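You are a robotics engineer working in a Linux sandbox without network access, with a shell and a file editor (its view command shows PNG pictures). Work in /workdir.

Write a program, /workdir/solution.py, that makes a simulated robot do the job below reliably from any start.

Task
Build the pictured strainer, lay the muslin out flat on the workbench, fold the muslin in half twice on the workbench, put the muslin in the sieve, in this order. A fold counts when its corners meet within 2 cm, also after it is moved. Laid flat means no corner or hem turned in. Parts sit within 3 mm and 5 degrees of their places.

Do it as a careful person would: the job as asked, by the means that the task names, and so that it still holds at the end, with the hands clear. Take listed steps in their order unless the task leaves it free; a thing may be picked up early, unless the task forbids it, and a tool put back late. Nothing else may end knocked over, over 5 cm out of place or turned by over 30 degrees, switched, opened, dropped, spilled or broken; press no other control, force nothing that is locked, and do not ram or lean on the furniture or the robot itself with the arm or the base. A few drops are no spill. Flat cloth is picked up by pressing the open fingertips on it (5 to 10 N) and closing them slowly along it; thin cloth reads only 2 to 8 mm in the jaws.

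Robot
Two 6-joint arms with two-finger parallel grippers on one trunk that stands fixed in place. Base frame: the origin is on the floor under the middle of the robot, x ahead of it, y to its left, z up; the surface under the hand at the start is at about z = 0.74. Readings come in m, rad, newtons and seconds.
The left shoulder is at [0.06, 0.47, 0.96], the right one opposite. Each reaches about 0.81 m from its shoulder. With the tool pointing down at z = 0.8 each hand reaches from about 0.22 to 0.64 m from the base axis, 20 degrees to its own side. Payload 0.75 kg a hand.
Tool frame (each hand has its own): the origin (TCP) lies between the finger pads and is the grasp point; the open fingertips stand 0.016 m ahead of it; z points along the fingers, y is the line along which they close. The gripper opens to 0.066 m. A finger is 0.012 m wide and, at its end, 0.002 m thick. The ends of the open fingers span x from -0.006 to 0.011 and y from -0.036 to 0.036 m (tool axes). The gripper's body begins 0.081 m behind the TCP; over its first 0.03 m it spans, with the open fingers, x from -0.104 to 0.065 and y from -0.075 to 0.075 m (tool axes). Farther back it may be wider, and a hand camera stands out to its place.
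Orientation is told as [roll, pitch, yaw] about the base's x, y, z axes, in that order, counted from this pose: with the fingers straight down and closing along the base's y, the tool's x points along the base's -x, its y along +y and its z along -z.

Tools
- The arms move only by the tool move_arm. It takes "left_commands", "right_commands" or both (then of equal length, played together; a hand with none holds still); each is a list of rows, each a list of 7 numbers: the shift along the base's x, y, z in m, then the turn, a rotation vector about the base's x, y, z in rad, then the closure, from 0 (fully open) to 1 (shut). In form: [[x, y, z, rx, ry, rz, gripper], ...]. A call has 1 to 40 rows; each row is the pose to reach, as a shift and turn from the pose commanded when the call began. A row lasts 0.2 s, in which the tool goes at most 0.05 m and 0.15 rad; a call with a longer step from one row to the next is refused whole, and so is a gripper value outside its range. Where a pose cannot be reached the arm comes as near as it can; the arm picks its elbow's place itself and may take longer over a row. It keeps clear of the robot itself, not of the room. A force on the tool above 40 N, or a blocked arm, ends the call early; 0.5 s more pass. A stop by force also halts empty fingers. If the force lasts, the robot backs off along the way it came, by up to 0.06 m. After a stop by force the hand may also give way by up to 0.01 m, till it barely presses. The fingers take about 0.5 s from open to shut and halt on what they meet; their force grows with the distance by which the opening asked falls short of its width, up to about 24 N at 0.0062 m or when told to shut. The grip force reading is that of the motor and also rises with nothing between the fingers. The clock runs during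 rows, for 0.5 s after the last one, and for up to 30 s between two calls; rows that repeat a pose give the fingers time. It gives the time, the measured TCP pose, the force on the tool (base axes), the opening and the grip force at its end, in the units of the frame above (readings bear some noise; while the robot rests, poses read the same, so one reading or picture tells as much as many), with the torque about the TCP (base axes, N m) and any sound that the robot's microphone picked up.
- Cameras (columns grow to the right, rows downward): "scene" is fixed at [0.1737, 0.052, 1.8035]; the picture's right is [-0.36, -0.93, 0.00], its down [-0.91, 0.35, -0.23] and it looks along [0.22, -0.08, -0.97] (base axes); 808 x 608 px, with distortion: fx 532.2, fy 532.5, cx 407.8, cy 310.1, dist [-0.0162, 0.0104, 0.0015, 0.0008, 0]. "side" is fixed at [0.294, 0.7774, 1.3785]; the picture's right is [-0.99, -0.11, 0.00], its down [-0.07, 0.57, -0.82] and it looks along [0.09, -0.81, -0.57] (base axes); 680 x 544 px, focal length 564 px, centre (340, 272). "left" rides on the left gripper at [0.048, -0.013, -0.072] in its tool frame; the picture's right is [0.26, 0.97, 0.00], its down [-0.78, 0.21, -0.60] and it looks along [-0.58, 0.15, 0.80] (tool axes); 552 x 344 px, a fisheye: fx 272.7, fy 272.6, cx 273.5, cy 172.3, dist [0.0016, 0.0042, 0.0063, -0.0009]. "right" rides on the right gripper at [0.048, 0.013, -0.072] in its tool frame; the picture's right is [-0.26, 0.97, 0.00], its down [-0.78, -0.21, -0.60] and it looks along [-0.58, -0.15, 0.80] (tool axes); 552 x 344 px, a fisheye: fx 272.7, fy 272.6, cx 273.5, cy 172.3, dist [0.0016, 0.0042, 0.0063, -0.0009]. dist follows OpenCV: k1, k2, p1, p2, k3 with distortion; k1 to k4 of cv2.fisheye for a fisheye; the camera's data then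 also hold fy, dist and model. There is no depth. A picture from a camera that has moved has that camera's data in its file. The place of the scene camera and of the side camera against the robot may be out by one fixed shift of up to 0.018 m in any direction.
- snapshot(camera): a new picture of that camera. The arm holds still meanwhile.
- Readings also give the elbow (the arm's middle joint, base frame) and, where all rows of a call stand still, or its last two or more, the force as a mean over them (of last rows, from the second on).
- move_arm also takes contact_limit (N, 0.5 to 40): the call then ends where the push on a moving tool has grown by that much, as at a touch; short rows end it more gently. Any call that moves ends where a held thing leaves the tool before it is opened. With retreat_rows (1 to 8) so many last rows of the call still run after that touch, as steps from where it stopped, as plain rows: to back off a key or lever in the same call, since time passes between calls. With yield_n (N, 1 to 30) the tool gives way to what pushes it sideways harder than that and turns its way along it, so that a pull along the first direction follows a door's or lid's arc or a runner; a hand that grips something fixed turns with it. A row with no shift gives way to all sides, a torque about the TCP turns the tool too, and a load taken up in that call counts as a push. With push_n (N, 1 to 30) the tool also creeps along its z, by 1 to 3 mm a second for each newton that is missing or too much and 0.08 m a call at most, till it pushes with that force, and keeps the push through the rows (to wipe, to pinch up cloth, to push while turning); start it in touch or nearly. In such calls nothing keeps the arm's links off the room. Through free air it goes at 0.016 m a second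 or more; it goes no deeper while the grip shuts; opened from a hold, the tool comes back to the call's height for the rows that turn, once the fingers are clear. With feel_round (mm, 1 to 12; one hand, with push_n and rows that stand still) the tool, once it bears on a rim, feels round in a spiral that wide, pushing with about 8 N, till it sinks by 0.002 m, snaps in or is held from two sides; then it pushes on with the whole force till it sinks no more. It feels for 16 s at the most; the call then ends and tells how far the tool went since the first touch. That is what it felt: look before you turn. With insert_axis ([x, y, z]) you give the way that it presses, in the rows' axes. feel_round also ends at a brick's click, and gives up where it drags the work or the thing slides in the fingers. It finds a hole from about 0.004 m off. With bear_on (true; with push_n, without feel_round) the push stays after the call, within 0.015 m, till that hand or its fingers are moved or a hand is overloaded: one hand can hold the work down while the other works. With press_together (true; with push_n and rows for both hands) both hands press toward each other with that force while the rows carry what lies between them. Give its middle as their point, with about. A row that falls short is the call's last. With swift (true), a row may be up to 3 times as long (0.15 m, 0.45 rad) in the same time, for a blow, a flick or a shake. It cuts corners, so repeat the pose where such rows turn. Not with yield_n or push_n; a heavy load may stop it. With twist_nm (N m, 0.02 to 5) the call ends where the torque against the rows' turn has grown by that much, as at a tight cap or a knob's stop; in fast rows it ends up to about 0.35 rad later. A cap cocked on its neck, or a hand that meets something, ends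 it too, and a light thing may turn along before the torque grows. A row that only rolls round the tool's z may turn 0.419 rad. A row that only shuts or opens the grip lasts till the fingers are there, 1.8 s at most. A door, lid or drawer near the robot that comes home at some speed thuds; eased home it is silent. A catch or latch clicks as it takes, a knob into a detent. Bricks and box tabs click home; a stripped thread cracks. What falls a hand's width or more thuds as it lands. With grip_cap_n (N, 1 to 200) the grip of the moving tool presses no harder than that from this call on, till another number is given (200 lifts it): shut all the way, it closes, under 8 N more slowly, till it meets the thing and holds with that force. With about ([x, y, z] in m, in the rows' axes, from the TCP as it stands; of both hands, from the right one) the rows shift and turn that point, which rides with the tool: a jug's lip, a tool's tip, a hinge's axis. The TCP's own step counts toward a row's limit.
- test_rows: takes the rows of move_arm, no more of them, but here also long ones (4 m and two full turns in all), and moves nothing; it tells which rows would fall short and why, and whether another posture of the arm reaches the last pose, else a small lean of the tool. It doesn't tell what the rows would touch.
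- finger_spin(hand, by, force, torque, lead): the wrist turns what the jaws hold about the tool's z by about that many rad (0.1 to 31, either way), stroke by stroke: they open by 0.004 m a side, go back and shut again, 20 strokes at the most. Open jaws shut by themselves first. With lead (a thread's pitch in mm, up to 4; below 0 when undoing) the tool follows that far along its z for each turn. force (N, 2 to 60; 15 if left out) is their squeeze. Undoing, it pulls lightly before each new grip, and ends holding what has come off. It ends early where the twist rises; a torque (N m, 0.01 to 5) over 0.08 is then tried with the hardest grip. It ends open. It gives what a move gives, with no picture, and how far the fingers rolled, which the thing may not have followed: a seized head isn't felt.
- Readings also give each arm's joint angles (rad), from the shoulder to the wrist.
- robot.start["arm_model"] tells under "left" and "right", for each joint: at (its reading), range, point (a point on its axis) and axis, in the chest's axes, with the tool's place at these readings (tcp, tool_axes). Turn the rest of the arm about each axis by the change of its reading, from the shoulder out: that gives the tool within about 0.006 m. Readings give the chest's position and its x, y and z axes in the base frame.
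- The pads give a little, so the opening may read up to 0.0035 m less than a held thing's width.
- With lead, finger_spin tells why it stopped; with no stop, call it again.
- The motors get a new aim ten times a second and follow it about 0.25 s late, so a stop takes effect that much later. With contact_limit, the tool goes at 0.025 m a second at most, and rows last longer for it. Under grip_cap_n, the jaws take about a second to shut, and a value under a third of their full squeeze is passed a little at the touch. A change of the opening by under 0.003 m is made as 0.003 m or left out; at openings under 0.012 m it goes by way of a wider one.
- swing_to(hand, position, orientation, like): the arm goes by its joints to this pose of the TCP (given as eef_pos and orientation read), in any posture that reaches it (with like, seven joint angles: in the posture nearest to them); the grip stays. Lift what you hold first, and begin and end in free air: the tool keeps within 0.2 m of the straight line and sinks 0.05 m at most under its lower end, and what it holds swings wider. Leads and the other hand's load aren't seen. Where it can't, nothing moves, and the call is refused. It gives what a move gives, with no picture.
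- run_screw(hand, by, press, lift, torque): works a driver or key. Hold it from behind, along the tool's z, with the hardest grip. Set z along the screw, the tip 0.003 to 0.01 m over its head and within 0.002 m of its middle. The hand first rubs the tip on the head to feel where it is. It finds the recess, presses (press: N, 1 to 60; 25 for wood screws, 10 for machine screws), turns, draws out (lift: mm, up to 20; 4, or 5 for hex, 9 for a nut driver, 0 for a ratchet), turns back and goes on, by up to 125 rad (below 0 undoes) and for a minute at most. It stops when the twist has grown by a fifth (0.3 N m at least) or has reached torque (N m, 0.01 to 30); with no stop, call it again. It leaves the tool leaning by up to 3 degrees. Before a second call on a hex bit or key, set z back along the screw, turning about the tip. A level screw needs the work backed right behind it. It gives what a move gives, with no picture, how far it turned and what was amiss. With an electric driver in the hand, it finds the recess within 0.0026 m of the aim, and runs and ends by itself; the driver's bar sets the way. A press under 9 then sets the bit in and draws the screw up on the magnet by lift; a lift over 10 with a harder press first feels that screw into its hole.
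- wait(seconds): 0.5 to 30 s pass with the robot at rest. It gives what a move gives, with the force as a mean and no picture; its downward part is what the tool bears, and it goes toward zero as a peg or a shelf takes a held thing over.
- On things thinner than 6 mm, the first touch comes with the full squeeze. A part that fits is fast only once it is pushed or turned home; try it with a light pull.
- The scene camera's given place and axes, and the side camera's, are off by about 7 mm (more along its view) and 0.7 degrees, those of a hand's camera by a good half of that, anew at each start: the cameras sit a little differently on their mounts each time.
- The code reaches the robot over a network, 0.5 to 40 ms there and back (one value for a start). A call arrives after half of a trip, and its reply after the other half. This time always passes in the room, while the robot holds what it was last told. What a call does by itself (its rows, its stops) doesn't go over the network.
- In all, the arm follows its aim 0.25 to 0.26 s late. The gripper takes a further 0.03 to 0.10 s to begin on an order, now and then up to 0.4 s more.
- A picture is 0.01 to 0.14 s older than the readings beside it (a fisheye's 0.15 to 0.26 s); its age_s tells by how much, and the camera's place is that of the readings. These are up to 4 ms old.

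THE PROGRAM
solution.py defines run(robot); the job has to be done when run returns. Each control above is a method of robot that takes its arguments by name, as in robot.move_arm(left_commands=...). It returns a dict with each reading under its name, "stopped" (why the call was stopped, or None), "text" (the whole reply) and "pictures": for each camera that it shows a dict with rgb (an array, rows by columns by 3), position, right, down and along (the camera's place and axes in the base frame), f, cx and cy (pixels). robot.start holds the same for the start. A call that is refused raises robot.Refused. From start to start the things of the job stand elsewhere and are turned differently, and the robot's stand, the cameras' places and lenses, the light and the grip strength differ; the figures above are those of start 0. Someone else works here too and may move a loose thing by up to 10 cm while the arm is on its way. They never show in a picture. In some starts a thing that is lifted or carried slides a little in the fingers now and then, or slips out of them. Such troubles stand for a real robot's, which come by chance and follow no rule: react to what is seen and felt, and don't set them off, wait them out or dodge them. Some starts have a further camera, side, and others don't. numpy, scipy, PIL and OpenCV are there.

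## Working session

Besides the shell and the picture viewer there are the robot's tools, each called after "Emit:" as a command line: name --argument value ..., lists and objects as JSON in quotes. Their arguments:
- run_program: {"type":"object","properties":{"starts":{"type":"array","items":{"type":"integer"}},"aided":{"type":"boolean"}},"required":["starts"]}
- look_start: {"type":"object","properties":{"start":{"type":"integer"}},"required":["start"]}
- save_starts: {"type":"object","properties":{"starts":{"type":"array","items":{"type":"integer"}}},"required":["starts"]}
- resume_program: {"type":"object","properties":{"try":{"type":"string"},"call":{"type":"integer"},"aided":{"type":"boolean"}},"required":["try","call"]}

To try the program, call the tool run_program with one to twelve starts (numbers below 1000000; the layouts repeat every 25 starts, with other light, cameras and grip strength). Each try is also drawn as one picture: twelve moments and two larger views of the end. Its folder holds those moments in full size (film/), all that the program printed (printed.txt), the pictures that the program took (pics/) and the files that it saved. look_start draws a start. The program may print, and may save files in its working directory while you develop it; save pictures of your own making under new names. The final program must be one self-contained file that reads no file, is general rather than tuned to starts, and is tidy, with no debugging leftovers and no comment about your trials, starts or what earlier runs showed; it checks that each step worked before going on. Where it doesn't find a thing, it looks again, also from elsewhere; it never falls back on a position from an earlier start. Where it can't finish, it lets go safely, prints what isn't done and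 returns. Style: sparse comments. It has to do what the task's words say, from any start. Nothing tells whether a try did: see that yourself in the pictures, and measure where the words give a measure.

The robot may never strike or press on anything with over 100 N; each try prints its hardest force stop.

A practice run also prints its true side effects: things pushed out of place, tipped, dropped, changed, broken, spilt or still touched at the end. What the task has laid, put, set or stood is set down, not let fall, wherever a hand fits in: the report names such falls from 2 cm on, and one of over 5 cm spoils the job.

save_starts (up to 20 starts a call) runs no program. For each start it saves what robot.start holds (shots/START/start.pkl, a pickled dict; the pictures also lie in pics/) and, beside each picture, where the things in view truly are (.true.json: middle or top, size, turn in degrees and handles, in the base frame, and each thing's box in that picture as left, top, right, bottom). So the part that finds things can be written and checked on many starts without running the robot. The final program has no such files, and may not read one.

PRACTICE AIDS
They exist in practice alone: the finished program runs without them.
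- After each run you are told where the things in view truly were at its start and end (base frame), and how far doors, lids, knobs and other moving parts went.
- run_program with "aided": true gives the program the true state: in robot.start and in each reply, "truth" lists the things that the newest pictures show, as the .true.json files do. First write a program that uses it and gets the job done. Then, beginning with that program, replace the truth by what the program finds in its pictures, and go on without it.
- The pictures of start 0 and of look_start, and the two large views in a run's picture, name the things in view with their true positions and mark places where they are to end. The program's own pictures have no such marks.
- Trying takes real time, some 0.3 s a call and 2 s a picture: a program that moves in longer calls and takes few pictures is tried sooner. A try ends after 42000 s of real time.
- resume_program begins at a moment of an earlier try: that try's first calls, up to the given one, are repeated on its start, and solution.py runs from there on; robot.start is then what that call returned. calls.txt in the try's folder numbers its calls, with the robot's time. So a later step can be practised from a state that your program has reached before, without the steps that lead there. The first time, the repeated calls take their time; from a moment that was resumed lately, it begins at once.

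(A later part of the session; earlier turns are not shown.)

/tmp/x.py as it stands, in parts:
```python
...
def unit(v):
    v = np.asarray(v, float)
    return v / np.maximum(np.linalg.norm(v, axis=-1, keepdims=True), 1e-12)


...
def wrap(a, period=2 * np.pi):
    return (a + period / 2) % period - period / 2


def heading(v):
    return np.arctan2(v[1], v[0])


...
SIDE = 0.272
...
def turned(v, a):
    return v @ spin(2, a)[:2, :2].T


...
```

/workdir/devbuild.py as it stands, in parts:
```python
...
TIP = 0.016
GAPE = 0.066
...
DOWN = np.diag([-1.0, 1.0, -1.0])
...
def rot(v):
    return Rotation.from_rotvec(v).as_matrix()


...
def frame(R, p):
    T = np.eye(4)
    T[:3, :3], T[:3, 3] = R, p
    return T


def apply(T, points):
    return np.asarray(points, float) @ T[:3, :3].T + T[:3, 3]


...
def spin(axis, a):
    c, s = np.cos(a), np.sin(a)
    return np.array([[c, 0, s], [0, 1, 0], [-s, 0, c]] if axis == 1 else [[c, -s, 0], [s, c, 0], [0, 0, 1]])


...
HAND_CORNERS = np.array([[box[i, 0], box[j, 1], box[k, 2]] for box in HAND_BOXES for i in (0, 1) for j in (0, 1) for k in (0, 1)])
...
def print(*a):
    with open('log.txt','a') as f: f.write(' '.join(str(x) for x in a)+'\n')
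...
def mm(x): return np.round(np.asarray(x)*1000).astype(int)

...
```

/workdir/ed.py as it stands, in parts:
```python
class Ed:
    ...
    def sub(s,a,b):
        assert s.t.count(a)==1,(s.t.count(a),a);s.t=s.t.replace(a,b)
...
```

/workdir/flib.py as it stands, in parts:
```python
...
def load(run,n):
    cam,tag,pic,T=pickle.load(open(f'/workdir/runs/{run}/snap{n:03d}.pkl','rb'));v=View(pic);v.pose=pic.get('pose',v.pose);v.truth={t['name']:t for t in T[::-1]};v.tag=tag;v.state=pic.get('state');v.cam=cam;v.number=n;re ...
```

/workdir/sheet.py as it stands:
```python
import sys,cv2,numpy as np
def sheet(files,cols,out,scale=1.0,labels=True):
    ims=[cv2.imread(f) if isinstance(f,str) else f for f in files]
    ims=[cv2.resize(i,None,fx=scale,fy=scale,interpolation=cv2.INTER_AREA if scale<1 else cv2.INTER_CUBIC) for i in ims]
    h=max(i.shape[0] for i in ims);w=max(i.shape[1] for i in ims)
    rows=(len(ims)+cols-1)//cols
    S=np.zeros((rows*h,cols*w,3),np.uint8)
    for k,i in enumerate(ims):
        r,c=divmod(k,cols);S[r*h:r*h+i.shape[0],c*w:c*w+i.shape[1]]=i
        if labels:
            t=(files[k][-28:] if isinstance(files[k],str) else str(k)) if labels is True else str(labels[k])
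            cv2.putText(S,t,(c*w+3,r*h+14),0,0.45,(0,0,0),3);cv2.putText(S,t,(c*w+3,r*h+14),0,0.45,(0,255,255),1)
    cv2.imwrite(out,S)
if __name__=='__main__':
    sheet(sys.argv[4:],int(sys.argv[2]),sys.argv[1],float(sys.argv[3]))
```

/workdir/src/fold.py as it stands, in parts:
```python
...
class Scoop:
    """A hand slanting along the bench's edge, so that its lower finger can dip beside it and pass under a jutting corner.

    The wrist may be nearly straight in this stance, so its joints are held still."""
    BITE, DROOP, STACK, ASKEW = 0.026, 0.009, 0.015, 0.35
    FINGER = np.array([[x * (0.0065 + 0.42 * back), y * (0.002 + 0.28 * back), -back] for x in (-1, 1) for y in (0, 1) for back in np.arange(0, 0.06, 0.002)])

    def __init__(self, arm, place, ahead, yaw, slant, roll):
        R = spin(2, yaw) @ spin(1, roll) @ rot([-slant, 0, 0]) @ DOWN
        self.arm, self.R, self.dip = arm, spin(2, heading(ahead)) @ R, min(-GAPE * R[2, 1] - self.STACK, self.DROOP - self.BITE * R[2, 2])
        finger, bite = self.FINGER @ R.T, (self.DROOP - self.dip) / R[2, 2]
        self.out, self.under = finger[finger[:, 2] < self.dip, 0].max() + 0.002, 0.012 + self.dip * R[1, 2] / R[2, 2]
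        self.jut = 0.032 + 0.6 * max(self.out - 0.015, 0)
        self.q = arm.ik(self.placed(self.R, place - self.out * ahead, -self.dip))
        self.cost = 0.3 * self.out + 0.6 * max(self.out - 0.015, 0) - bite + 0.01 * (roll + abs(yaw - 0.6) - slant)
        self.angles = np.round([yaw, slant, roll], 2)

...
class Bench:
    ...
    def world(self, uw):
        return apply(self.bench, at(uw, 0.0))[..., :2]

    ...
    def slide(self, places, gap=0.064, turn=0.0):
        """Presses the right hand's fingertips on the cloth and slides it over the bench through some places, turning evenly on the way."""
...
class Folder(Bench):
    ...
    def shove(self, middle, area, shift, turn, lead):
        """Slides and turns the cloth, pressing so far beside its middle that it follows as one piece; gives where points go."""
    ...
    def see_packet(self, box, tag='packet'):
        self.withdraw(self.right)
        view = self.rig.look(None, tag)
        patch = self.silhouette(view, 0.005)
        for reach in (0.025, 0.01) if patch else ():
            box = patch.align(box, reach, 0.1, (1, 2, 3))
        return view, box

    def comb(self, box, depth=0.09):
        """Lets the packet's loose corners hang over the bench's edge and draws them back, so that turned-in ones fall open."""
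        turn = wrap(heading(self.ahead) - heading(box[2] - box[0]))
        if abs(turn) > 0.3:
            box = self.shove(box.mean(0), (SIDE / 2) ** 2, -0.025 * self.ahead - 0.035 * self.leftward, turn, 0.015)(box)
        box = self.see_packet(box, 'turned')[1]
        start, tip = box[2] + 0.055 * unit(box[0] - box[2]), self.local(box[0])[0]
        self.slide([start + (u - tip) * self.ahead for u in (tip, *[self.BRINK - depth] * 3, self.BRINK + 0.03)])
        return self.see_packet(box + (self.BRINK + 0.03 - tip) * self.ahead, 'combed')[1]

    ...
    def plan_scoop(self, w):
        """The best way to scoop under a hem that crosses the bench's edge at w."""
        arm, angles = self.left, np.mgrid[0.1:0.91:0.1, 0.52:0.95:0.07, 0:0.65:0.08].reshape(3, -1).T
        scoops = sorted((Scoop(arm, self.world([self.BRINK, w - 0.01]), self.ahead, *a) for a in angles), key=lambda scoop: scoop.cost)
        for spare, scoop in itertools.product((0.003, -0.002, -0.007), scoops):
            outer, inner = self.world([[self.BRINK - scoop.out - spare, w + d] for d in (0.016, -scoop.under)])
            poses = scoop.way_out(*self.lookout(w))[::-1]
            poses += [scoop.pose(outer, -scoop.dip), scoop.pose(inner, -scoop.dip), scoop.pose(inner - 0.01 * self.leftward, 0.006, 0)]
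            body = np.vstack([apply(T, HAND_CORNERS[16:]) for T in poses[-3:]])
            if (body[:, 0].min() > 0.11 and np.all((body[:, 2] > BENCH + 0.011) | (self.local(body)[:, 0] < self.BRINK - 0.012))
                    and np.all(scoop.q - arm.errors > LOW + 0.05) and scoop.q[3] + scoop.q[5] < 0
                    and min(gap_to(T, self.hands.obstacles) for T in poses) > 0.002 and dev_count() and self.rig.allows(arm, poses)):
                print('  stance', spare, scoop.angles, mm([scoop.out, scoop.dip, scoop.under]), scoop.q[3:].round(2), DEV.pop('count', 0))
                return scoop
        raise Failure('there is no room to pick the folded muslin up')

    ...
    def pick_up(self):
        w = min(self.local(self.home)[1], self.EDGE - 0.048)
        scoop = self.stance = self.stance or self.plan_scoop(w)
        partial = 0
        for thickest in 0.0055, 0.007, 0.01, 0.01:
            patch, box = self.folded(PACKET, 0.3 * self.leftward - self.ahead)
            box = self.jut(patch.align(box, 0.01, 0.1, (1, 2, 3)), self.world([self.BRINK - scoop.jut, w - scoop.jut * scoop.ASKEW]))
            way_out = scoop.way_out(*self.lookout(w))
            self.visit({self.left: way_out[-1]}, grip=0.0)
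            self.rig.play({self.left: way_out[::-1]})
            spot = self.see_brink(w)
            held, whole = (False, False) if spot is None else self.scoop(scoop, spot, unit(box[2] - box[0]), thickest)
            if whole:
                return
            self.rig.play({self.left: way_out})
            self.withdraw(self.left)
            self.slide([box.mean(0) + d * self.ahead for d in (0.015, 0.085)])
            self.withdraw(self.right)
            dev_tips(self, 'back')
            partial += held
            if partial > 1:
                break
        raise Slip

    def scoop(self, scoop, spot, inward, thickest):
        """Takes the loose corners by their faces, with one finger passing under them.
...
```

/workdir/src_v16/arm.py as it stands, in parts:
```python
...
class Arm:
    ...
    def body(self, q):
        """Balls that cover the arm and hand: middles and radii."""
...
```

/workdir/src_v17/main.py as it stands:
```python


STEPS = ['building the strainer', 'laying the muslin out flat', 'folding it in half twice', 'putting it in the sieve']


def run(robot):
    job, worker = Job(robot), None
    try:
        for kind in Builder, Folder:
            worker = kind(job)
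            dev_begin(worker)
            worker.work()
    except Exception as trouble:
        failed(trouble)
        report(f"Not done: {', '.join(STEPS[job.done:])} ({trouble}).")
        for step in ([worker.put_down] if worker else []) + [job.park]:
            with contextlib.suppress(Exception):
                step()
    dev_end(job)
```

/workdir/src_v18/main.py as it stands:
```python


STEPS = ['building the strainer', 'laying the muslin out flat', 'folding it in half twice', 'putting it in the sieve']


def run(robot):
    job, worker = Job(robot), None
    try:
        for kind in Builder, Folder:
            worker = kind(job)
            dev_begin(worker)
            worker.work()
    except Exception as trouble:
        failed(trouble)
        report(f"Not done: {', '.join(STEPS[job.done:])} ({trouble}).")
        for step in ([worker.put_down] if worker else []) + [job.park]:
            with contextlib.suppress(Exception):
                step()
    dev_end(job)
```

```bash
cd /workdir; cat > t128.py <<'EOF'
from devbuild import *
import pickle
S=Scoop
def geo(yaw,slant,roll,clear):
    R = spin(2, yaw) @ spin(1, roll) @ rot([-slant, 0, 0]) @ DOWN
    finger=S.FINGER@R.T
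    dip=min(-GAPE * R[2, 1] - S.STACK, S.DROOP - S.BITE * R[2, 2],finger[finger[:,0]>clear,2].min(initial=1))
    bite=(S.DROOP-dip)/R[2,2];out=finger[finger[:,2]<dip,0].max()+.002
    return out,dip,bite,0.012+dip*R[1,2]/R[2,2],0.3*out+0.6*max(out-.015,0)-bite+.01*(roll+abs(yaw-.6)-slant),-R[0,2],np.degrees(np.arcsin(R[2,0]))
import builtins
for clear in (1,.016):
    A=np.mgrid[0.1:0.91:0.1, 0.52:0.95:0.07, 0:0.65:0.08].reshape(3, -1).T
    G=np.array([geo(*a,clear) for a in A]);o=np.argsort(G[:,4]);best=-9
    builtins.print('clear',clear)
    for k in o:
        R = spin(2, A[k,0]) @ spin(1, A[k,2]) @ rot([-A[k,1], 0, 0]) @ DOWN
        T=frame(R,np.array([-G[k,0],0,0])-R@[0,GAPE/2,TIP])
        m=apply(T,HAND_CORNERS[16:])[:,0].min()
        if m>best+.001: best=m;builtins.print(A[k].round(2),mm(G[k,:5]),G[k,5].round(2),G[k,6].round(),'body',mm(m))
for s in (9,24,0,13,22,5,10):
    import json,glob
    t=json.load(open(glob.glob(f'shots/{s}/pics/*scene*.true.json')[0]))
    t=t if isinstance(t,list) else t.get('things',t)
    builtins.print(s,[(x['name'],x.get('centre') or x.get('top'),x.get('yaw')) for x in t if 'bench' in x['name']])
EOF
python3 t128.py 2>&1 | cut -c1-200
```

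```text
clear 1
[0.6  0.94 0.  ] [  7  24  26  39 -33] -0.46 0.0 body -161
[0.6  0.87 0.  ] [  7  26  26  37 -32] -0.43 0.0 body -155
[0.6  0.94 0.08] [  7  24  26  41 -32] -0.42 5.0 body -152
[0.5  0.94 0.  ] [  8  24  26  41 -32] -0.39 0.0 body -145
[0.6  0.94 0.16] [  7  24  26  42 -32] -0.38 9.0 body -142
[0.5  0.87 0.  ] [  8  26  26  39 -31] -0.37 0.0 body -140
[0.5  0.94 0.08] [  9  24  26  42 -31] -0.35 5.0 body -136
[0.6  0.87 0.16] [  7  26  26  40 -31] -0.35 9.0 body -134
[0.6  0.94 0.24] [  7  24  26  43 -31] -0.34 14.0 body -132
[0.4  0.94 0.  ] [ 11  24  26  43 -30] -0.31 0.0 body -131
[0.6  0.8  0.16] [  9  27  26  38 -30] -0.31 9.0 body -127
[0.6  0.87 0.24] [  9  25  26  41 -30] -0.31 14.0 body -125
[0.6  0.94 0.32] [  9  24  26  44 -30] -0.3 18.0 body -124
[0.6  0.73 0.16] [ 10  28  26  36 -29] -0.28 9.0 body -120
[0.6  0.8  0.24] [ 10  27  26  39 -28] -0.27 14.0 body -118
[0.6  0.94 0.4 ] [ 10  23  26  46 -28] -0.27 23.0 body -116
[0.6  0.94 0.48] [ 11  23  26  47 -27] -0.23 28.0 body -107
[0.6  0.94 0.56] [ 12  22  26  49 -26] -0.2 32.0 body -99
[0.6  0.94 0.64] [ 13  21  26  51 -25] -0.17 37.0 body -90
[0.6  0.87 0.64] [ 16  22  26  49 -23] -0.11 37.0 body -86
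[0.5  0.94 0.64] [ 19  21  26  52 -20] -0.08 37.0 body -85
[0.6  0.8  0.64] [ 19  23  25  46 -19] -0.06 37.0 body -83
[0.5  0.87 0.64] [ 22  22  26  49 -16] -0.03 37.0 body -82
[0.4  0.94 0.64] [ 25  21  26  52 -13] 0.01 37.0 body -80
[0.5  0.8  0.64] [ 25  23  25  46 -12] 0.02 37.0 body -79
[0.6  0.59 0.4 ] [16 19 13 28 -9] -0.05 23.0 body -78
[0.5  0.59 0.32] [17 20 14 27 -9] -0.04 18.0 body -76
[0.4  0.66 0.4 ] [24 22 18 33 -6] 0.04 23.0 body -74
[0.5  0.59 0.4 ] [19 19 13 28 -5] 0.02 23.0 body -72
[0.6  0.52 0.4 ] [15 15  8 23 -4] -0.0 23.0 body -71
[0.4  0.59 0.4 ] [22 19 13 28 -2] 0.08 23.0 body -70
[0.5  0.52 0.4 ] [18 15  8 23 -1] 0.06 23.0 body -66
[0.4  0.52 0.4 ] [20 15  8 23  2] 0.12 23.0 body -64
[0.5  0.52 0.48] [19 14  7 23  2] 0.11 28.0 body -63
[0.4  0.52 0.48] [22 14  7 23  6] 0.18 28.0 body -60
[0.4  0.52 0.56] [24 13  5 23 10] 0.23 32.0 body -55
[0.4  0.52 0.64] [27 11  3 23 15] 0.28 37.0 body -52
[0.3  0.52 0.64] [30 11  3 22 19] 0.35 37.0 body -51
clear 0.016
[0.6  0.94 0.  ] [  7  24  26  39 -33] -0.46 0.0 body -161
[0.6  0.87 0.  ] [  7  26  26  37 -32] -0.43 0.0 body -155
[0.6  0.94 0.08] [  7  24  26  41 -32] -0.42 5.0 body -152
[0.5  0.94 0.  ] [  8  24  26  41 -32] -0.39 0.0 body -145
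[0.6  0.94 0.16] [  7  24  26  42 -32] -0.38 9.0 body -142
[0.5  0.87 0.  ] [  8  26  26  39 -31] -0.37 0.0 body -140
[0.5  0.94 0.08] [  9  24  26  42 -31] -0.35 5.0 body -136
[0.6  0.87 0.16] [  7  26  26  40 -31] -0.35 9.0 body -134
[0.6  0.94 0.24] [  7  24  26  43 -31] -0.34 14.0 body -132
[0.4  0.94 0.  ] [ 11  24  26  43 -30] -0.31 0.0 body -131
[0.6  0.8  0.16] [  9  27  26  38 -30] -0.31 9.0 body -127
[0.6  0.87 0.24] [  9  25  26  41 -30] -0.31 14.0 body -125
[0.6  0.94 0.32] [  9  24  26  44 -30] -0.3 18.0 body -124
[0.6  0.73 0.16] [ 10  28  26  36 -29] -0.28 9.0 body -120
[0.6  0.8  0.24] [ 10  27  26  39 -28] -0.27 14.0 body -118
[0.6  0.94 0.4 ] [ 10  23  26  46 -28] -0.27 23.0 body -116
[0.6  0.94 0.48] [ 11  23  26  47 -27] -0.23 28.0 body -107
[0.6  0.94 0.56] [ 12  22  26  49 -26] -0.2 32.0 body -99
[0.6  0.94 0.64] [ 13  21  26  51 -25] -0.17 37.0 body -90
[0.6  0.87 0.64] [ 16  22  26  49 -23] -0.11 37.0 body -86
[0.6  0.66 0.4 ] [ 16  22  18  33 -15] -0.09 23.0 body -84
[0.5  0.66 0.32] [ 18  23  18  32 -14] -0.08 18.0 body -82
[0.6  0.66 0.48] [18 19 15 32 -9] -0.05 28.0 body -79
[0.6  0.59 0.4 ] [16 19 13 28 -9] -0.05 23.0 body -78
[0.5  0.59 0.32] [17 20 14 27 -9] -0.04 18.0 body -76
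[0.6  0.59 0.48] [18 18 12 28 -6] 0.0 28.0 body -73
[0.6  0.52 0.4 ] [15 15  8 23 -4] -0.0 23.0 body -71
[0.4  0.52 0.32] [18 16  8 23 -1] 0.06 18.0 body -69
[0.5  0.52 0.4 ] [18 15  8 23 -1] 0.06 23.0 body -66
[0.4  0.59 0.4 ] [17 12  4 22  3] 0.08 23.0 body -64
[0.4  0.52 0.4 ] [18 13  5 21  3] 0.12 23.0 body -62
[0.5  0.52 0.48] [18 12  4 22  4] 0.11 28.0 body -61
[0.4  0.59 0.48] [18 10  1 21  7] 0.14 28.0 body -59
[0.4  0.52 0.48] [18 10  1 20  8] 0.18 28.0 body -56
[0.4  0.59 0.56] [17  7 -3 19 11] 0.19 32.0 body -53
[0.4  0.52 0.56] [17  7 -3 18 12] 0.23 32.0 body -48
[0.3  0.52 0.56] [17  5 -5 16 15] 0.29 32.0 body -46
[0.4  0.52 0.64] [17  5 -6 17 16] 0.28 37.0 body -43
[0.3  0.52 0.64] [18  3 -8 15 19] 0.35 37.0 body -39
[0.2  0.52 0.64] [ 17   2 -10  14  22] 0.41 37.0 body -36
[0.1  0.52 0.64] [ 18   1 -11  13  24] 0.47 37.0 body -33
9 [('workbench', [0.559, -0.304, 0.74], 85.0)]
24 [('workbench', [0.596, -0.188, 0.74], 89.0)]
0 [('workbench', [0.593, -0.23, 0.74], 91.0)]
13 [('workbench', [0.611, -0.116, 0.74], 96.0)]
22 [('workbench', [0.585, -0.248, 0.74], 84.0)]
5 [('workbench', [0.599, -0.096, 0.74], 89.0)]
10 [('workbench', [0.593, -0.155, 0.74], 92.0)]
```

```bash
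cd /workdir; cat ugate.py ulib.py | head -70; timeout 500 python3 ugate.py 087 200 201 202 203 204 205 206 207 208 209 210 211 2>&1 | cut -c1-130
```

```text
from ulib import *
A=[];B=[]
for s in sys.argv[2:]:
    r=f'{sys.argv[1]}_start{s}';P=[p for p in pics(r) if p[0]>185];out=[];stage=0
    for i,p in enumerate(P):
        if p[1]!='scene': continue
        cams=''.join(q[1][0] for q in P[i-5:i])
        strip=cams=='lrslr' and P[i-3][0]==P[i-4][0]+1 and p[0]-P[i-1][0]<=6
        packet=stage==1 and i>=2 and cams[-2:]=='ss' and P[i-1][0]==P[i-2][0]+1 and P[i-2][0]-P[i-3][0]>3
        if not(strip or packet): continue
        v=view(p);q,T=patch_of(r,v)
        if q is None: continue
        a,l=T[:2,0],T[:2,1];share=q.area/SIDE**2
        if strip and (not .4<share<.6 or (~q.free).sum()>60): continue
        if packet and share>.36: stage=0;continue
        box=q.quad(l-a if strip else .3*l-a);mis=norm(np.roll(box,-1,0)-box)-(STRIP if strip else PACKET);fl=q.flaws(box)
        f=np.r_[np.abs(mis)-.002,fl-.009,fl[0]-.7*fl[1]] if strip else np.r_[np.abs(mis),fl+.001]
        stage=int(strip);out.append(f"{chr(10)+'  S' if strip else ' P'}{p[0]} {mm(mis)}{mm(fl)}{' REJ' if f.max()>.0075 else ''}".replace('  ',' '))
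        (A if strip else B).append((stretch(around(v,q.middle,.745,.15 if strip else .105,.0007)),f"{s}:{p[0]} {f.max()*1000:.1f}"))
    print(s,*out)
sheet([a[0][90:-90] for a in A],4,'v/a.png',1,[a[1] for a in A]);sheet([a[0] for a in B],6,'v/b.png',1,[a[1] for a in B])
# viewing unaided runs from their saved pictures
import sys,os,glob,json,pickle,numpy as np,cv2
from sheet import sheet
exec(open('/workdir/final_v1.py').read())
def pics(run):
    out=[]
    for n in sorted(glob.glob(f'/workdir/runs/{run}/pics/*.png'),key=lambda n:int(os.path.basename(n).split('_')[0])):
        k,cam=os.path.basename(n)[:-4].split('_');out.append((int(k),cam,n))
    return out
def view(p):
    d=json.load(open(p[2][:-4]+'.json'));d['rgb']=cv2.imread(p[2])[...,::-1];v=View(d);v.number=p[0];v.cam=p[1];return v
def bench(run):
    n=int(run.split('start')[1])%25
    T=json.load(open(glob.glob(f'/workdir/shots/{n}/pics/*scene.true.json')[0]));T=T if isinstance(T,list) else T['things']
    return [t for t in T if t['name']=='workbench'][0]
def top(run,v,z=.745,step=.002,box=None):
    b=bench(run);T=level([*b['top'][:2],np.radians(b['yaw']-90)])
    u,w=np.mgrid[.13:-.40:-step,.27:-.36:-step] if box is None else np.mgrid[box[1]:box[0]:-step,box[3]:box[2]:-step]
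    return sample(v.rgb,v.project(at(apply(T,at(np.stack([u,w],-1),0.)),z)))[...,::-1]
def around(v,xy,z,half=.11,step=.0005):
    return cv2.remap(v.rgb,np.float32(v.project(at(Plan(np.array(xy)-half,np.array(xy)+half,step).grid(),z))),None,cv2.INTER_CUBIC)[...,::-1]
def stretch(i):
    g=i.astype(np.float32).mean(-1);hi=np.percentile(g,97);return np.uint8(np.clip((i.astype(np.float32)-.55*hi)/(.5*hi),0,1)*255)
def mm(x): return np.round(np.asarray(x)*1000).astype(int)
def patch_of(run,v,h=.005):
    b=bench(run);T=level([*b['top'][:2],np.radians(b['yaw']-90)])
    plan=Plan(T[:2,3]+[-.42,-.36],T[:2,3]+[.16,.3],.001);u,w=apply(inv(T),at(plan.grid(),0.))[...,:2].transpose(2,0,1)
    zone=(u>-.335)&(u<.07)&(w<.21)&(w>-.27)
    mask=largest((plan.draw(v,BENCH+h,np.float32(creamy(v)))>.5)&zone)
    if mask is None or mask.sum()<2000: return None,T
    return Patch(plan,mask,np.maximum(plan.draw(v,BENCH+h,green(v)),~zone)),T
200 
 S315 [ -3 -1  0 -14][ 0 13 0 0] REJ 
 S386 [ -3 -3 -2 -10][0 2 1 0] REJ 
 S453 [ -4 -10 -2 -8][2 2 0 0] REJ 
 S514 [-2 -7 -3 -2][2 2 0 0]  P637 [ -1 -12 -9  7][8 0 5 0] REJ 
 S700 [-6 -2 1 3][1 0 3 0]  P772 [-4 -5 -3 -4][0 0 0 0]
201 
 S345 [-7 -8 -3 0][1 6 0 0]  P425 [-6 -8 -5 -3][0 0 7 0] REJ 
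 S581 [-4 -3 -5 2][6 5 0 0]  P638 [ 0 -6 -7 -5][1 0 0 0]
202 
 S369 [-3 -1 -1 -2][0 0 2 1]  P427 [ 1 -8 3 8][10 0 0 14] REJ 
 S741 [-7 3 -3 -7][18 0 5 0] REJ 
 S926 [-7 -4 -1 1][11 0 2 14] REJ 
 S1001 [-12 -11  0  4][ 7 0 0 17] REJ  P1058 [-3 3 0 -1][ 6 0 10 7] REJ 
 S1195 [-8 1 -5 1][0 8 0 0]  P1258 [-5 -5 -5 -4][0 0 0 0]
203 
 S381 [-3 -6 0 1][6 0 0 0] 
 S484 [-5 -3 -2 0][6 0 0 0] 
 S564 [-7 -1 1 2][0 1 0 0]  P622 [ 8 -7 -6 -1][6 0 0 0] REJ 
 S715 [-2 -4 -1 4][5 4 0 1]  P772 [13 -5 7 18][12 0 0 22] REJ 
 S944 [-4 0 -3 1][9 1 0 0] REJ  P1007 [-5 -4 -2 -1][0 0 0 2]
204 
 S298 [-3 -3 -4 2][0 1 2 8]  P357 [-3 -3 -5 1][0 0 0 0]
205 
 S243 [ 5 -3 1 12][10 2 0 0] REJ 
 S296 [-3 5 2 -5][0 2 0 7]  P390 [-2 -3 1 -2][0 0 0 0]
206 
 S356 [-5 3 -2 -6][0 0 0 0]  P424 [-3 -6 -3 -8][0 0 0 0] REJ
207 
 S398 [ -8  7 -2 -11][ 0 12 6 3] REJ 
 S442 [-5 1 0 -8][0 9 0 0]  P518 [-5 -5 -2 -5][0 0 0 0]
208 
 S274 [10 6 8 -2][0 1 0 4] REJ  P354 [-1 0 2 2][1 0 3 0]
209 
 S385 [ 1 3 -2 -5][2 7 1 2]  P558 [12 -9 1 8][19 0 0 2] REJ 
 S1242 [ -3 -10  2  7][6 8 0 0] REJ  P1309 [-9 -8 7 -3][2 0 0 2] REJ
210
211 
 S331 [-5 -5 2 -9][3 0 0 0]  P450 [ 9 -15 -2 -3][11 0 2 1] REJ 
 S570 [ 0 -3 0 5][2 2 0 0]  P641 [ 0 -4 -4 3][1 0 0 2]
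```

```bash
cd /workdir; for r in 084 085 086; do for d in runs/${r}_start*; do awk -v n=${d#runs/0} '/^FOLD2/{g=$0; sub(/.*gap/,"gap",g); sub(/#.*/,"",g); w=1; next} w&&/folded/{printf "\n%s %s %s", n, g, $0; w=0} /^END/{g=$0; sub(/.*gap/,"END",g); sub(/#.*/,"",g); printf " %s", g} /in sieve/{printf "%s", $0}' $d/log.txt 2>/dev/null; done; done | sed 's/  */ /g; s/_start/_/'
```

```text
84_150 gap 14 20 folded [-1 0 -2 1] [0 0 0 0] END 19 27 in sieve 1.04 0
84_151 gap 9 9 folded [-3 -2 -1 1] [0 0 0 0] END 7 11 in sieve 1.01 0
84_153 gap 14 15 folded [ 1 -1 -2 -1] [0 0 0 0] END 12 14 in sieve 1.01 0
84_153 gap 11 21 folded [ 2 0 -2 -1] [0 0 0 0] END 15 23 in sieve 1.02 0
84_154 gap 27 27 folded [26 -3 -2 -3] [11 4 0 4]
84_156 gap 18 19 folded [-2 -1 0 3] [2 0 0 0] END 18 22 in sieve 1.02 0
84_163 gap 9 9 folded [-2 -3 -2 0] [0 0 0 0] END 7 8 in sieve 1.03 0
84_163 gap 15 24 folded [-2 -5 -2 3] [0 0 0 0] END 17 22 in sieve 1.0 0
84_165 gap 25 26 folded [ 1 0 -2 5] [1 0 0 0]
84_165 gap 10 14 FAIL Failure('there is no room to pick the folded muslin up') [('run', 2811), ('work', 2585), ('pick_up', 2473), ('plan_scoop', 2445)]
84_166 gap 6 6 folded [ 2 -2 0 0] [0 0 0 0] END 7 8 in sieve 1.0 0
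84_172 gap 20 20 folded [ 5 -4 -2 9] [7 0 0 0]
84_174 gap 10 11 folded [-2 -2 -1 8] [1 0 1 3]
85_180 gap 11 20 folded [ 1 -1 -4 -4] [0 0 0 0] END 6 15 in sieve 1.0 0
85_182 gap 10 18 folded [-2 0 -2 -5] [2 0 3 0] END 5 10 in sieve 1.01 0
85_183 gap 17 18 folded [-1 -2 -1 5] [3 0 1 0] END 17 17 in sieve 1.03 0
85_185 gap 14 16 folded [ 1 -1 -2 -2] [6 0 0 0] END 12 16 in sieve 1.03 0
85_186 gap 29 30 folded [ 6 -6 -3 16] [10 0 2 4]
85_187 gap 15 20 folded [-3 -2 -1 -1] [0 0 0 0] END 18 26 in sieve 1.0 0
85_189 gap 64 64 folded [ 1 -7 -2 -4] [2 2 2 0] END 75 75 in sieve 1.03 0
85_192 gap 24 24 folded [ 7 -15 -3 14] [8 3 0 0]
85_192 gap 37 39 folded [ 38 -3 -20 10] [29 1 3 0]
85_193 gap 19 21 folded [ 8 0 -2 -1] [6 0 0 0]
85_195 gap 11 15 folded [-2 -2 3 7] [1 0 0 5] END 13 17 in sieve 1.02 0
85_198 gap 21 23 folded [ 0 -2 -4 6] [0 2 2 6] END 18 23 in sieve 1.02 0
86_175 gap 5 10 folded [-5 -2 0 -5] [0 0 0 0] END 7 9 in sieve 1.02 0
86_176 gap 7 8 folded [-3 -5 -2 -1] [0 0 0 0] END 19 20 in sieve 1.02 0
86_178 gap 34 34 folded [14 -1 14 0] [ 0 0 2 11]
86_178 gap 28 30 folded [ 4 -3 -5 3] [8 0 0 0]
86_178 gap 41 41 folded [-3 0 -1 -9] [0 0 0 0]
86_179 gap 5 13 folded [-4 -3 -2 -4] [0 0 0 0]
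86_179 gap 22 22 folded [-4 -2 0 -6] [0 0 0 0] END 25 25 in sieve 0.99 0
86_181 gap 9 14 folded [-4 -4 -1 -4] [1 0 1 0] END 9 14 in sieve 0.99 0
86_184 gap 17 17 folded [-3 -4 -3 -3] [0 0 0 1]
86_184 gap 22 26 folded [ 7 -9 -4 0] [5 0 0 4]
86_188 gap 9 15 folded [ 0 -4 -2 -3] [2 0 0 0] END 8 9 in sieve 1.01 0
86_190 gap 12 15 folded [-5 -4 -3 -5] [0 0 0 0] END 14 15 in sieve 1.0 0
86_191 gap 10 19 folded [-3 -4 0 -1] [0 0 0 1] END 11 17 in sieve 1.0 0
86_194 gap 17 21 folded [-3 -9 -2 6] [0 2 0 7]
86_194 gap 18 18 folded [-4 -3 -4 -6] [1 0 0 0] END 19 19 in sieve 0.99 0
86_197 gap 9 11 folded [ 0 -1 1 -5] [2 0 0 0] END 10 14 in sieve 1.02 0
86_199 gap 21 21 folded [ 9 -6 3 6] [ 8 2 0 11]
86_199 gap 14 19 folded [-3 -3 0 -1] [0 0 0 0] END 13 20 in sieve 1.0 0
```

```bash
cd /workdir; cp -r src src_v19; python3 - <<'EOF'
from ed import *
with Ed('fold.py') as e:
    e.sub('''        turn = wrap(heading(self.ahead) - heading(box[2] - box[0]))
        if abs(turn) > 0.3:
            box = self.shove(box.mean(0), (SIDE / 2) ** 2, -0.025 * self.ahead - 0.035 * self.leftward, turn, 0.015)(box)
        box = self.see_packet(box, 'turned')[1]
''','''        turn, middle = wrap(heading(self.ahead) - heading(box[2] - box[0])), box.mean(0)
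        if abs(turn) > 0.3:
            shift = 0.02 * self.ahead - 0.035 * self.leftward
            boxes = [middle + t * shift + turned(box - middle, t * turn) for t in np.linspace(0, 1, 7)]
            self.slide([b[2] + 0.065 * unit(b[0] - b[2]) for b in boxes], turn=turn)
            box = boxes[-1]
        box = self.see_packet(box, 'turned')[1]
''')
    e.sub('''        for reach in (0.025, 0.01) if patch else ():''','''        for reach in (0.035, 0.02, 0.01) if patch else ():''')
    e.sub('''    BITE, DROOP, STACK, ASKEW = 0.026, 0.009, 0.015, 0.35''','''    JUT, BITE, DROOP, STACK, ASKEW = 0.032, 0.026, 0.009, 0.015, 0.35''')
    e.sub('''        self.arm, self.R, self.dip = arm, spin(2, heading(ahead)) @ R, min(-GAPE * R[2, 1] - self.STACK, self.DROOP - self.BITE * R[2, 2])
        finger, bite = self.FINGER @ R.T, (self.DROOP - self.dip) / R[2, 2]
        self.out, self.under = finger[finger[:, 2] < self.dip, 0].max() + 0.002, 0.012 + self.dip * R[1, 2] / R[2, 2]
        self.jut = 0.032 + 0.6 * max(self.out - 0.015, 0)
''','''        self.arm, self.R, finger = arm, spin(2, heading(ahead)) @ R, self.FINGER @ R.T
        self.dip = min(-GAPE * R[2, 1] - self.STACK, self.DROOP - self.BITE * R[2, 2], *finger[finger[:, 0] > self.JUT / 2, 2])
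        self.out, self.under = finger[finger[:, 2] < self.dip, 0].max() + 0.002, 0.012 + self.dip * R[1, 2] / R[2, 2]
        bite = (self.DROOP - self.dip) / R[2, 2]
''')
    e.sub('''            if (body[:, 0].min() > 0.11 and np.all(''','''            if (scoop.dip > 0.014 and body[:, 0].min() > 0.11 and np.all(''')
    e.sub('''self.world([self.BRINK - scoop.jut, w - scoop.jut * scoop.ASKEW])''','''self.world([self.BRINK - scoop.JUT, w - scoop.JUT * scoop.ASKEW])''')
EOF
cat smoke.py | head -60; cat >> t128.py <<'EOF'
for a in ([.1,.59,.08],[.1,.52,.08],[.2,.52,.16],[.2,.59,.08],[.3,.59,.16],[.4,.59,.24],[.4,.66,.16],[.2,.59,.16],[.1,.66,0],[.1,.59,0],[.2,.66,.08]): builtins.print(a,mm(geo(*a,1)[:5]),mm(geo(*a,.016)[:5]))
EOF
python3 t128.py | tail -11
```

```text
# runs the cloth pipeline on recorded pictures (by tag) with mock kinematics, to catch exceptions
from flib import *
import random,traceback,collections
os.makedirs('/tmp/mock_start0',exist_ok=True);os.chdir('/tmp/mock_start0')
run=sys.argv[1];f=folder(run);pool=collections.defaultdict(list)
for r in sys.argv[1:]:
    for v in snaps(r,[':']): pool[v.cam,v.tag].append(v);pool[v.cam,None].append(v)
cnt=collections.Counter()
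def look(self,arm=None,tag=''):
    cam=arm.name if arm else 'scene';tag=tag or sys._getframe(1).f_code.co_name;fr=sys._getframe(2)
    if tag=='folded' and fr.f_locals['size'][0]<.2: tag='fold2'
    L=pool[cam,tag] or pool[cam,{'folded':'strip'}.get(tag)] or pool[cam,None];v=L[cnt[cam,tag]%len(L)];cnt[cam,tag]+=1;LOG.append(1)
    if isinstance(v.truth,dict): v.truth=list(v.truth.values())
    note_truth(v.truth);return v
Rig.look=look;side=lambda *a:0;Rig.allows=lambda *a:True
OUT=[];print=lambda *a:OUT.append(' '.join(map(str,a)))
import flib;flib.print=print;flib.side=side;flib.save_state=lambda *a:0
job=f.job;job.calibrate=job.park;flib.Job=lambda r:job;Builder.legs=Builder.sieve=lambda s:None
if os.environ.get('DO'):
    job.park();f.withdraw()
    try: exec(os.environ['DO'])
    except Exception: traceback.print_exc()
else: run_(job.rig.robot)
P(' '.join(o.split()[0] if not o.startswith(('FAIL','  SLIP')) and not os.environ.get('V') else '\n'+o[:300] for o in OUT))
[0.1, 0.59, 0.08] [22 22 15 27 -4] [18 15  7 22 -1]
[0.1, 0.52, 0.08] [19 18 10 22 -2] [18 17  9 22 -1]
[0.2, 0.52, 0.16] [18 17 10 22 -2] [17 16  8 22 -1]
[0.2, 0.59, 0.08] [19 22 15 27 -8] [18 20 13 26 -8]
[0.3, 0.59, 0.16] [18 21 15 27 -9] [17 20 13 26 -8]
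[0.4, 0.59, 0.24] [18 21 14 27 -9] [17 20 13 26 -8]
[0.4, 0.66, 0.16] [ 17  25  20  32 -17] [ 17  25  20  32 -17]
[0.2, 0.59, 0.16] [21 21 15 27 -5] [18 16  8 23 -2]
[0.1, 0.66, 0] [ 22  25  21  32 -11] [18 17 11 25 -5]
[0.1, 0.59, 0] [19 22 15 26 -8] [18 19 12 25 -6]
[0.2, 0.66, 0.08] [ 21  25  21  32 -12] [18 19 13 27 -8]
```

```bash
cd /workdir; python3 - <<'EOF'
from ed import *
with Ed('fold.py') as e:
    e.sub("JUT, BITE, DROOP, STACK, ASKEW = 0.032, 0.026, 0.009, 0.015, 0.35","JUT, OUT, BITE, DROOP, STACK, ASKEW = 0.032, 0.0167, 0.026, 0.009, 0.015, 0.35")
    e.sub("> self.JUT / 2, 2])","> self.OUT, 2])")
EOF
for r in 084 085 086; do for d in runs/${r}_start*; do awk -v n=${d#runs/0} '/^RAW1/{g=$0; sub(/#.*/,"",g); w=1; next} w==2{printf " %s", ($0~/SLIP/)?"REJ":""; w=0} w==1&&/folded/{printf "\n%s %s %s", n, g, $0; w=2} /^FOLD2/{g=$0; sub(/.*gap/,"F2",g); sub(/#.*/,"",g); printf " %s", g}' $d/log.txt 2>/dev/null; done; done | sed 's/  */ /g; s/_start/_/; s/\[ /[/g; s/RAW1 //; s/folded //'
```

```text
84_150 437 L [-19 -5] R [-4 14] z [1 8 4 1] [-1 -10 7 -4] [8 0 0 0] REJ
84_150 724 L [2 -3] R [10 12] z [1 2 3 1] [0 5 7 5] [0 0 0 1] F2 14 20 
84_150 1220 L [24 18] R [20 -1] z [23 13 14 1] [-3 -1 8 11] [17 0 0 0] REJ
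84_151 392 L [9 2] R [-6 8] z [1 3 12 1] [-1 3 5 -2] [0 0 0 1] 
84_151 543 L [-2 0] R [6 15] z [1 9 20 1] [-7 5 2 0] [0 0 0 0] F2 9 9 
84_153 394 L [-4 -5] R [-2 7] z [1 9 19 1] [-2 5 6 3] [0 0 0 3] F2 14 15 
84_153 892 L [6 -5] R [5 -5] z [4 15 14 1] [-1 5 6 5] [0 3 0 0] F2 11 21 
84_154 384 L [-7 1] R [-6 9] z [1 10 13 1] [-2 5 3 0] [0 0 0 9] REJ
84_154 639 L [0 -10] R [3 4] z [15 27 16 1] [-1 8 1 -3] [4 0 0 0] REJ
84_154 741 L [-11 1] R [1 6] z [10 20 2 1] [-3 2 7 1] [4 6 0 0] F2 27 27 
84_156 374 L [-3 1] R [3 12] z [1 9 13 1] [0 3 3 3] [0 0 0 0] 
84_156 486 L [-1 1] R [-3 21] z [1 1 10 1] [-3 7 3 -4] [0 9 0 0] REJ
84_156 612 L [2 2] R [2 26] z [1 6 12 1] [-6 0 6 6] [0 0 2 6] F2 18 19 
84_159 440 L [8 -20] R [-2 -3] z [1 2 15 1] [0 3 0 -14] [0 0 0 1] REJ
84_159 958 L [-20 -6] R [8 2] z [1 1 2 1] [4 4 4 5] [12 5 4 0] REJ
84_159 1078 L [13 -5] R [7 10] z [1 16 4 1] [-7 8 8 -6] [7 0 5 5] REJ
84_159 1178 L [5 -2] R [-5 -3] z [1 2 1 2] [-2 8 7 -1] [7 0 0 0] 
84_163 447 L [12 4] R [-1 8] z [1 7 14 1] [-1 4 5 6] [0 0 0 0] F2 9 9 
84_163 896 L [10 -6] R [-7 20] z [2 10 18 1] [0 0 4 6] [0 1 0 1] F2 15 24 
84_165 383 L [-9 1] R [-6 12] z [1 3 11 1] [-3 4 6 -3] [0 5 0 0] F2 25 26 
84_165 707 L [6 -7] R [11 7] z [7 18 4 4] [-2 4 5 2] [2 0 0 0] F2 10 14 
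84_166 342 L [-2 -1] R [0 3] z [1 4 7 1] [0 2 3 4] [13 12 0 0] REJ
84_166 432 L [4 4] R [-3 17] z [1 7 19 1] [-5 1 4 6] [0 0 0 0] F2 6 6 
84_166 1099 L [39 -15] R [-5 3] z [5 1 10 1] [-5 7 7 -1] [15 0 5 1] REJ
84_169 320 L [-2 2] R [-2 6] z [1 3 5 1] [-4 2 5 6] [16 13 0 0] REJ
84_169 429 L [-2 -3] R [4 4] z [1 1 4 1] [-1 4 4 3] [7 9 0 0] REJ
84_169 532 L [-4 0] R [-7 11] z [1 3 7 1] [1 4 2 1] [1 1 0 0] 
84_169 665 L [0 -4] R [-2 2] z [1 2 4 1] [-1 4 2 3] [8 14 0 3] REJ
84_169 846 L [5 3] R [-4 11] z [1 1 1 1] [0 2 5 -11] [0 7 0 0] REJ
84_169 944 L [-1 -2] R [2 12] z [1 1 2 1] [0 -4 6 -12] [17 9 0 0] REJ
84_172 388 L [-7 10] R [-10 13] z [1 11 1 2] [6 -9 2 -2] [0 6 0 0] REJ
84_172 582 L [5 3] R [-3 6] z [1 1 4 8] [-3 -7 8 1] [0 0 0 3] REJ
84_172 688 L [7 1] R [-4 13] z [6 15 11 6] [1 3 5 6] [0 0 3 0] F2 20 20 
84_174 472 L [4 -6] R [3 13] z [1 2 14 1] [7 6 2 -9] [0 14 4 0] REJ
84_174 642 L [-1 -24] R [6 19] z [6 17 5 1] [4 -2 10 -8] [0 0 0 0] REJ
84_174 918 L [10 7] R [0 15] z [1 1 16 5] [5 -1 6 6] [3 0 1 1] 
84_174 1047 L [0 0] R [-6 9] z [1 3 17 3] [-2 8 5 -2] [0 0 4 0] F2 10 11 
85_180 516 L [6 -8] R [-4 -3] z [1 25 9 1] [-4 1 4 4] [0 0 1 3] F2 11 20 
85_182 715 L [-5 -11] R [10 4] z [14 3 2 1] [5 2 6 4] [18 4 0 0] REJ
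85_182 837 L [10 4] R [4 8] z [17 2 12 1] [2 8 6 -8] [12 9 7 0] F2 10 18 
85_183 366 L [9 5] R [16 22] z [1 8 16 1] [-5 2 5 4] [0 3 0 6] F2 17 18 
85_185 460 L [-7 0] R [-16 5] z [10 8 2 1] [4 11 6 -16] [12 1 0 0] REJ
85_185 558 L [7 -2] R [-3 11] z [14 16 7 1] [2 -1 5 -7] [5 1 0 0] F2 14 16 
85_186 452 L [-8 -6] R [8 3] z [9 2 2 1] [0 2 9 5] [9 0 0 2] REJ
85_186 542 L [5 5] R [0 5] z [12 8 7 1] [0 2 6 8] [8 0 0 0] REJ
85_186 644 L [-13 -2] R [-2 7] z [11 6 7 1] [-1 11 8 -7] [8 2 5 0] REJ
85_186 741 L [9 4] R [0 6] z [10 4 1 1] [-4 8 8 -7] [2 3 4 0] F2 29 30 
85_187 357 L [-5 -2] R [0 17] z [1 14 9 1] [-3 9 3 -3] [0 9 6 5] F2 15 20 
85_189 322 L [1 -6] R [-6 27] z [1 8 22 1] [-5 5 3 -4] [5 15 0 0] F2 64 64 
85_192 365 L [2 -9] R [-8 1] z [1 2 9 1] [6 -7 7 -6] [0 2 0 0] F2 24 24 
85_192 615 L [3 -6] R [8 5] z [8 2 7 2] [4 5 4 -3] [1 4 0 0] F2 37 39 
85_193 466 L [1 1] R [6 12] z [1 10 14 1] [-3 7 3 4] [0 0 0 3] F2 19 21 
85_193 774 L [18 -1] R [-5 3] z [19 5 16 7] [-1 13 4 -5] [7 10 0 0] REJ
85_193 958 L [16 10] R [21 4] z [19 2 3 6] [0 4 4 5] [15 3 0 6] REJ
85_195 353 L [9 2] R [8 15] z [5 13 2 1] [-2 5 1 0] [0 0 0 6] F2 11 15 
85_198 747 L [5 -6] R [11 3] z [1 5 2 1] [3 8 4 -2] [11 14 0 0] F2 21 23 
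86_175 486 L [3 -5] R [1 12] z [1 11 2 1] [0 8 1 2] [0 6 0 1] F2 5 10 
86_176 576 L [-2 4] R [0 9] z [1 10 15 1] [-6 0 2 -1] [0 0 0 3] F2 7 8 
86_178 343 L [3 -2] R [-5 7] z [5 5 17 1] [-5 4 1 1] [0 0 2 4] F2 34 34 
86_178 575 L [2 -1] R [-4 -4] z [1 4 15 8] [-1 0 -1 4] [4 0 0 1] F2 28 30 
86_178 1305 L [11 -2] R [30 10] z [1 7 16 9] [-3 4 -1 -1] [0 6 0 11] F2 41 41 
86_179 369 L [-1 -3] R [2 11] z [1 13 15 1] [1 3 2 2] [0 7 0 3] F2 5 13 
86_179 882 L [0 3] R [-2 17] z [1 4 11 3] [-6 0 4 4] [10 9 0 0] F2 22 22 
86_181 402 L [7 5] R [-2 8] z [1 4 3 1] [-4 -7 1 -11] [0 0 0 0] REJ
86_181 517 L [-3 1] R [0 17] z [1 12 7 1] [-2 1 1 -5] [0 1 4 2] F2 9 14 
86_184 494 L [9 -3] R [2 9] z [1 4 18 1] [-3 2 0 4] [0 0 0 0] F2 17 17 
86_184 1309 L [12 -16] R [-4 2] z [2 12 15 1] [-3 1 2 2] [0 5 0 0] F2 22 26 
86_188 364 L [-2 -1] R [9 6] z [1 15 2 1] [0 3 -1 0] [1 3 0 0] F2 9 15 
86_190 450 L [3 -12] R [-5 21] z [1 25 11 1] [-4 6 0 -3] [0 9 0 0] F2 12 15 
86_191 493 L [3 -9] R [0 7] z [1 2 1 1] [-2 -1 -2 2] [0 0 4 3] F2 10 19 
86_194 356 L [-8 2] R [-4 13] z [1 6 1 1] [-3 6 0 -13] [0 17 0 0] REJ
86_194 449 L [16 1] R [-3 11] z [1 4 2 1] [-4 7 -2 -9] [0 17 0 0] F2 17 21 
86_194 1284 L [-6 -2] R [3 9] z [10 8 5 8] [-6 6 0 -2] [9 6 4 12] F2 18 18 
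86_197 466 L [18 -10] R [4 20] z [1 25 7 1] [1 3 -2 0] [1 0 0 0] F2 9 11 
86_199 330 L [-8 -7] R [8 20] z [1 7 9 1] [-3 2 0 3] [4 0 0 0] F2 21 21 
86_199 718 L [-6 5] R [6 12] z [13 19 7 6] [-2 2 2 3] [9 8 0 0] F2 14 19 
```

```bash
cd /workdir; ./mk.sh src/dev.py src/main.py; cp solution.py devbuild.py; timeout 250 python3 smoke.py 086_start188 | cut -c1-900; python3 strip.py; python3 -m pyflakes solution.py 2>/dev/null; wc solution.py; diff final_v1.py solution.py
```

```text
built state spread slide pinch stretch hang state iron slide slide state state pinch half slack land held RAW1 folded pinch raised raised rolled left stub held2 RAW2 slide slide COMB shade shade WIPED slide FOLD2 stance folded slide jutted brink low scooped slide BACK folded slide jutted brink low scooped slide BACK 
  SLIP pick_up fetch fetch fetch fetch state spread pinch state iron slide slide state state pinch half slack land held RAW1 folded 
  SLIP folded fetch fetch fetch fetch state spread pinch stretch hang state iron slide slide state state pinch half slack land held RAW1 folded pinch raised raised rolled left stub held2 RAW2 slide slide COMB shade shade WIPED slide FOLD2 folded slide jutted brink low scooped slide BACK folded slide jutted brink low scooped slide BACK 
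  SLIP pick_up fetch fetch fetch fetch state spread pinch state iron slide slide state state pinch half slack land held RAW1 folded 
  SLIP folded fetch fetch fetch fetch state spread pinch stretch hang state iron slide slide state state pinch half slack land held RAW1 folded pinch raised raised rolled left stub held2 RAW2 slide slide COMB shade shade WIPED slide FOLD2 folded slide jutted brink low scooped left UP DOWN END in ACCEPT DONE
lines 2577 unused []
undefined []
long 0
  2577  17590 135755 solution.py
1776c1776
<     BITE, DROOP, STACK, ASKEW = 0.026, 0.009, 0.015, 0.35
---
>     JUT, OUT, BITE, DROOP, STACK, ASKEW = 0.032, 0.0167, 0.026, 0.009, 0.015, 0.35
1781,1782c1781,1782
<         self.arm, self.R, self.dip = arm, spin(2, heading(ahead)) @ R, min(-GAPE * R[2, 1] - self.STACK, self.DROOP - self.BITE * R[2, 2])
<         finger, bite = self.FINGER @ R.T, (self.DROOP - self.dip) / R[2, 2]
---
>         self.arm, self.R, finger = arm, spin(2, heading(ahead)) @ R, self.FINGER @ R.T
>         self.dip = min(-GAPE * R[2, 1] - self.STACK, self.DROOP - self.BITE * R[2, 2], *finger[finger[:, 0] > self.OUT, 2])
1784c1784
<         self.jut = 0.032 + 0.6 * max(self.out - 0.015, 0)
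---
>         bite = (self.DROOP - self.dip) / R[2, 2]
2368c2368
<         for reach in (0.025, 0.01) if patch else ():
---
>         for reach in (0.035, 0.02, 0.01) if patch else ():
2374c2374
<         turn = wrap(heading(self.ahead) - heading(box[2] - box[0]))
---
>         turn, middle = wrap(heading(self.ahead) - heading(box[2] - box[0])), box.mean(0)
2376c2376,2379
<             box = self.shove(box.mean(0), (SIDE / 2) ** 2, -0.025 * self.ahead - 0.035 * self.leftward, turn, 0.015)(box)
---
>             shift = 0.02 * self.ahead - 0.035 * self.leftward
>             boxes = [middle + t * shift + turned(box - middle, t * turn) for t in np.linspace(0, 1, 7)]
>             self.slide([b[2] + 0.065 * unit(b[0] - b[2]) for b in boxes], turn=turn)
>             box = boxes[-1]
2414c2417
<             if (body[:, 0].min() > 0.11 and np.all((body[:, 2] > BENCH + 0.011) | (self.local(body)[:, 0] < self.BRINK - 0.012))
---
>             if (scoop.dip > 0.014 and body[:, 0].min() > 0.11 and np.all((body[:, 2] > BENCH + 0.011) | (self.local(body)[:, 0] < self.BRINK - 0.012))
2448c2451
<             box = self.jut(patch.align(box, 0.01, 0.1, (1, 2, 3)), self.world([self.BRINK - scoop.jut, w - scoop.jut * scoop.ASKEW]))
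---
>             box = self.jut(patch.align(box, 0.01, 0.1, (1, 2, 3)), self.world([self.BRINK - scoop.JUT, w - scoop.JUT * scoop.ASKEW]))
```

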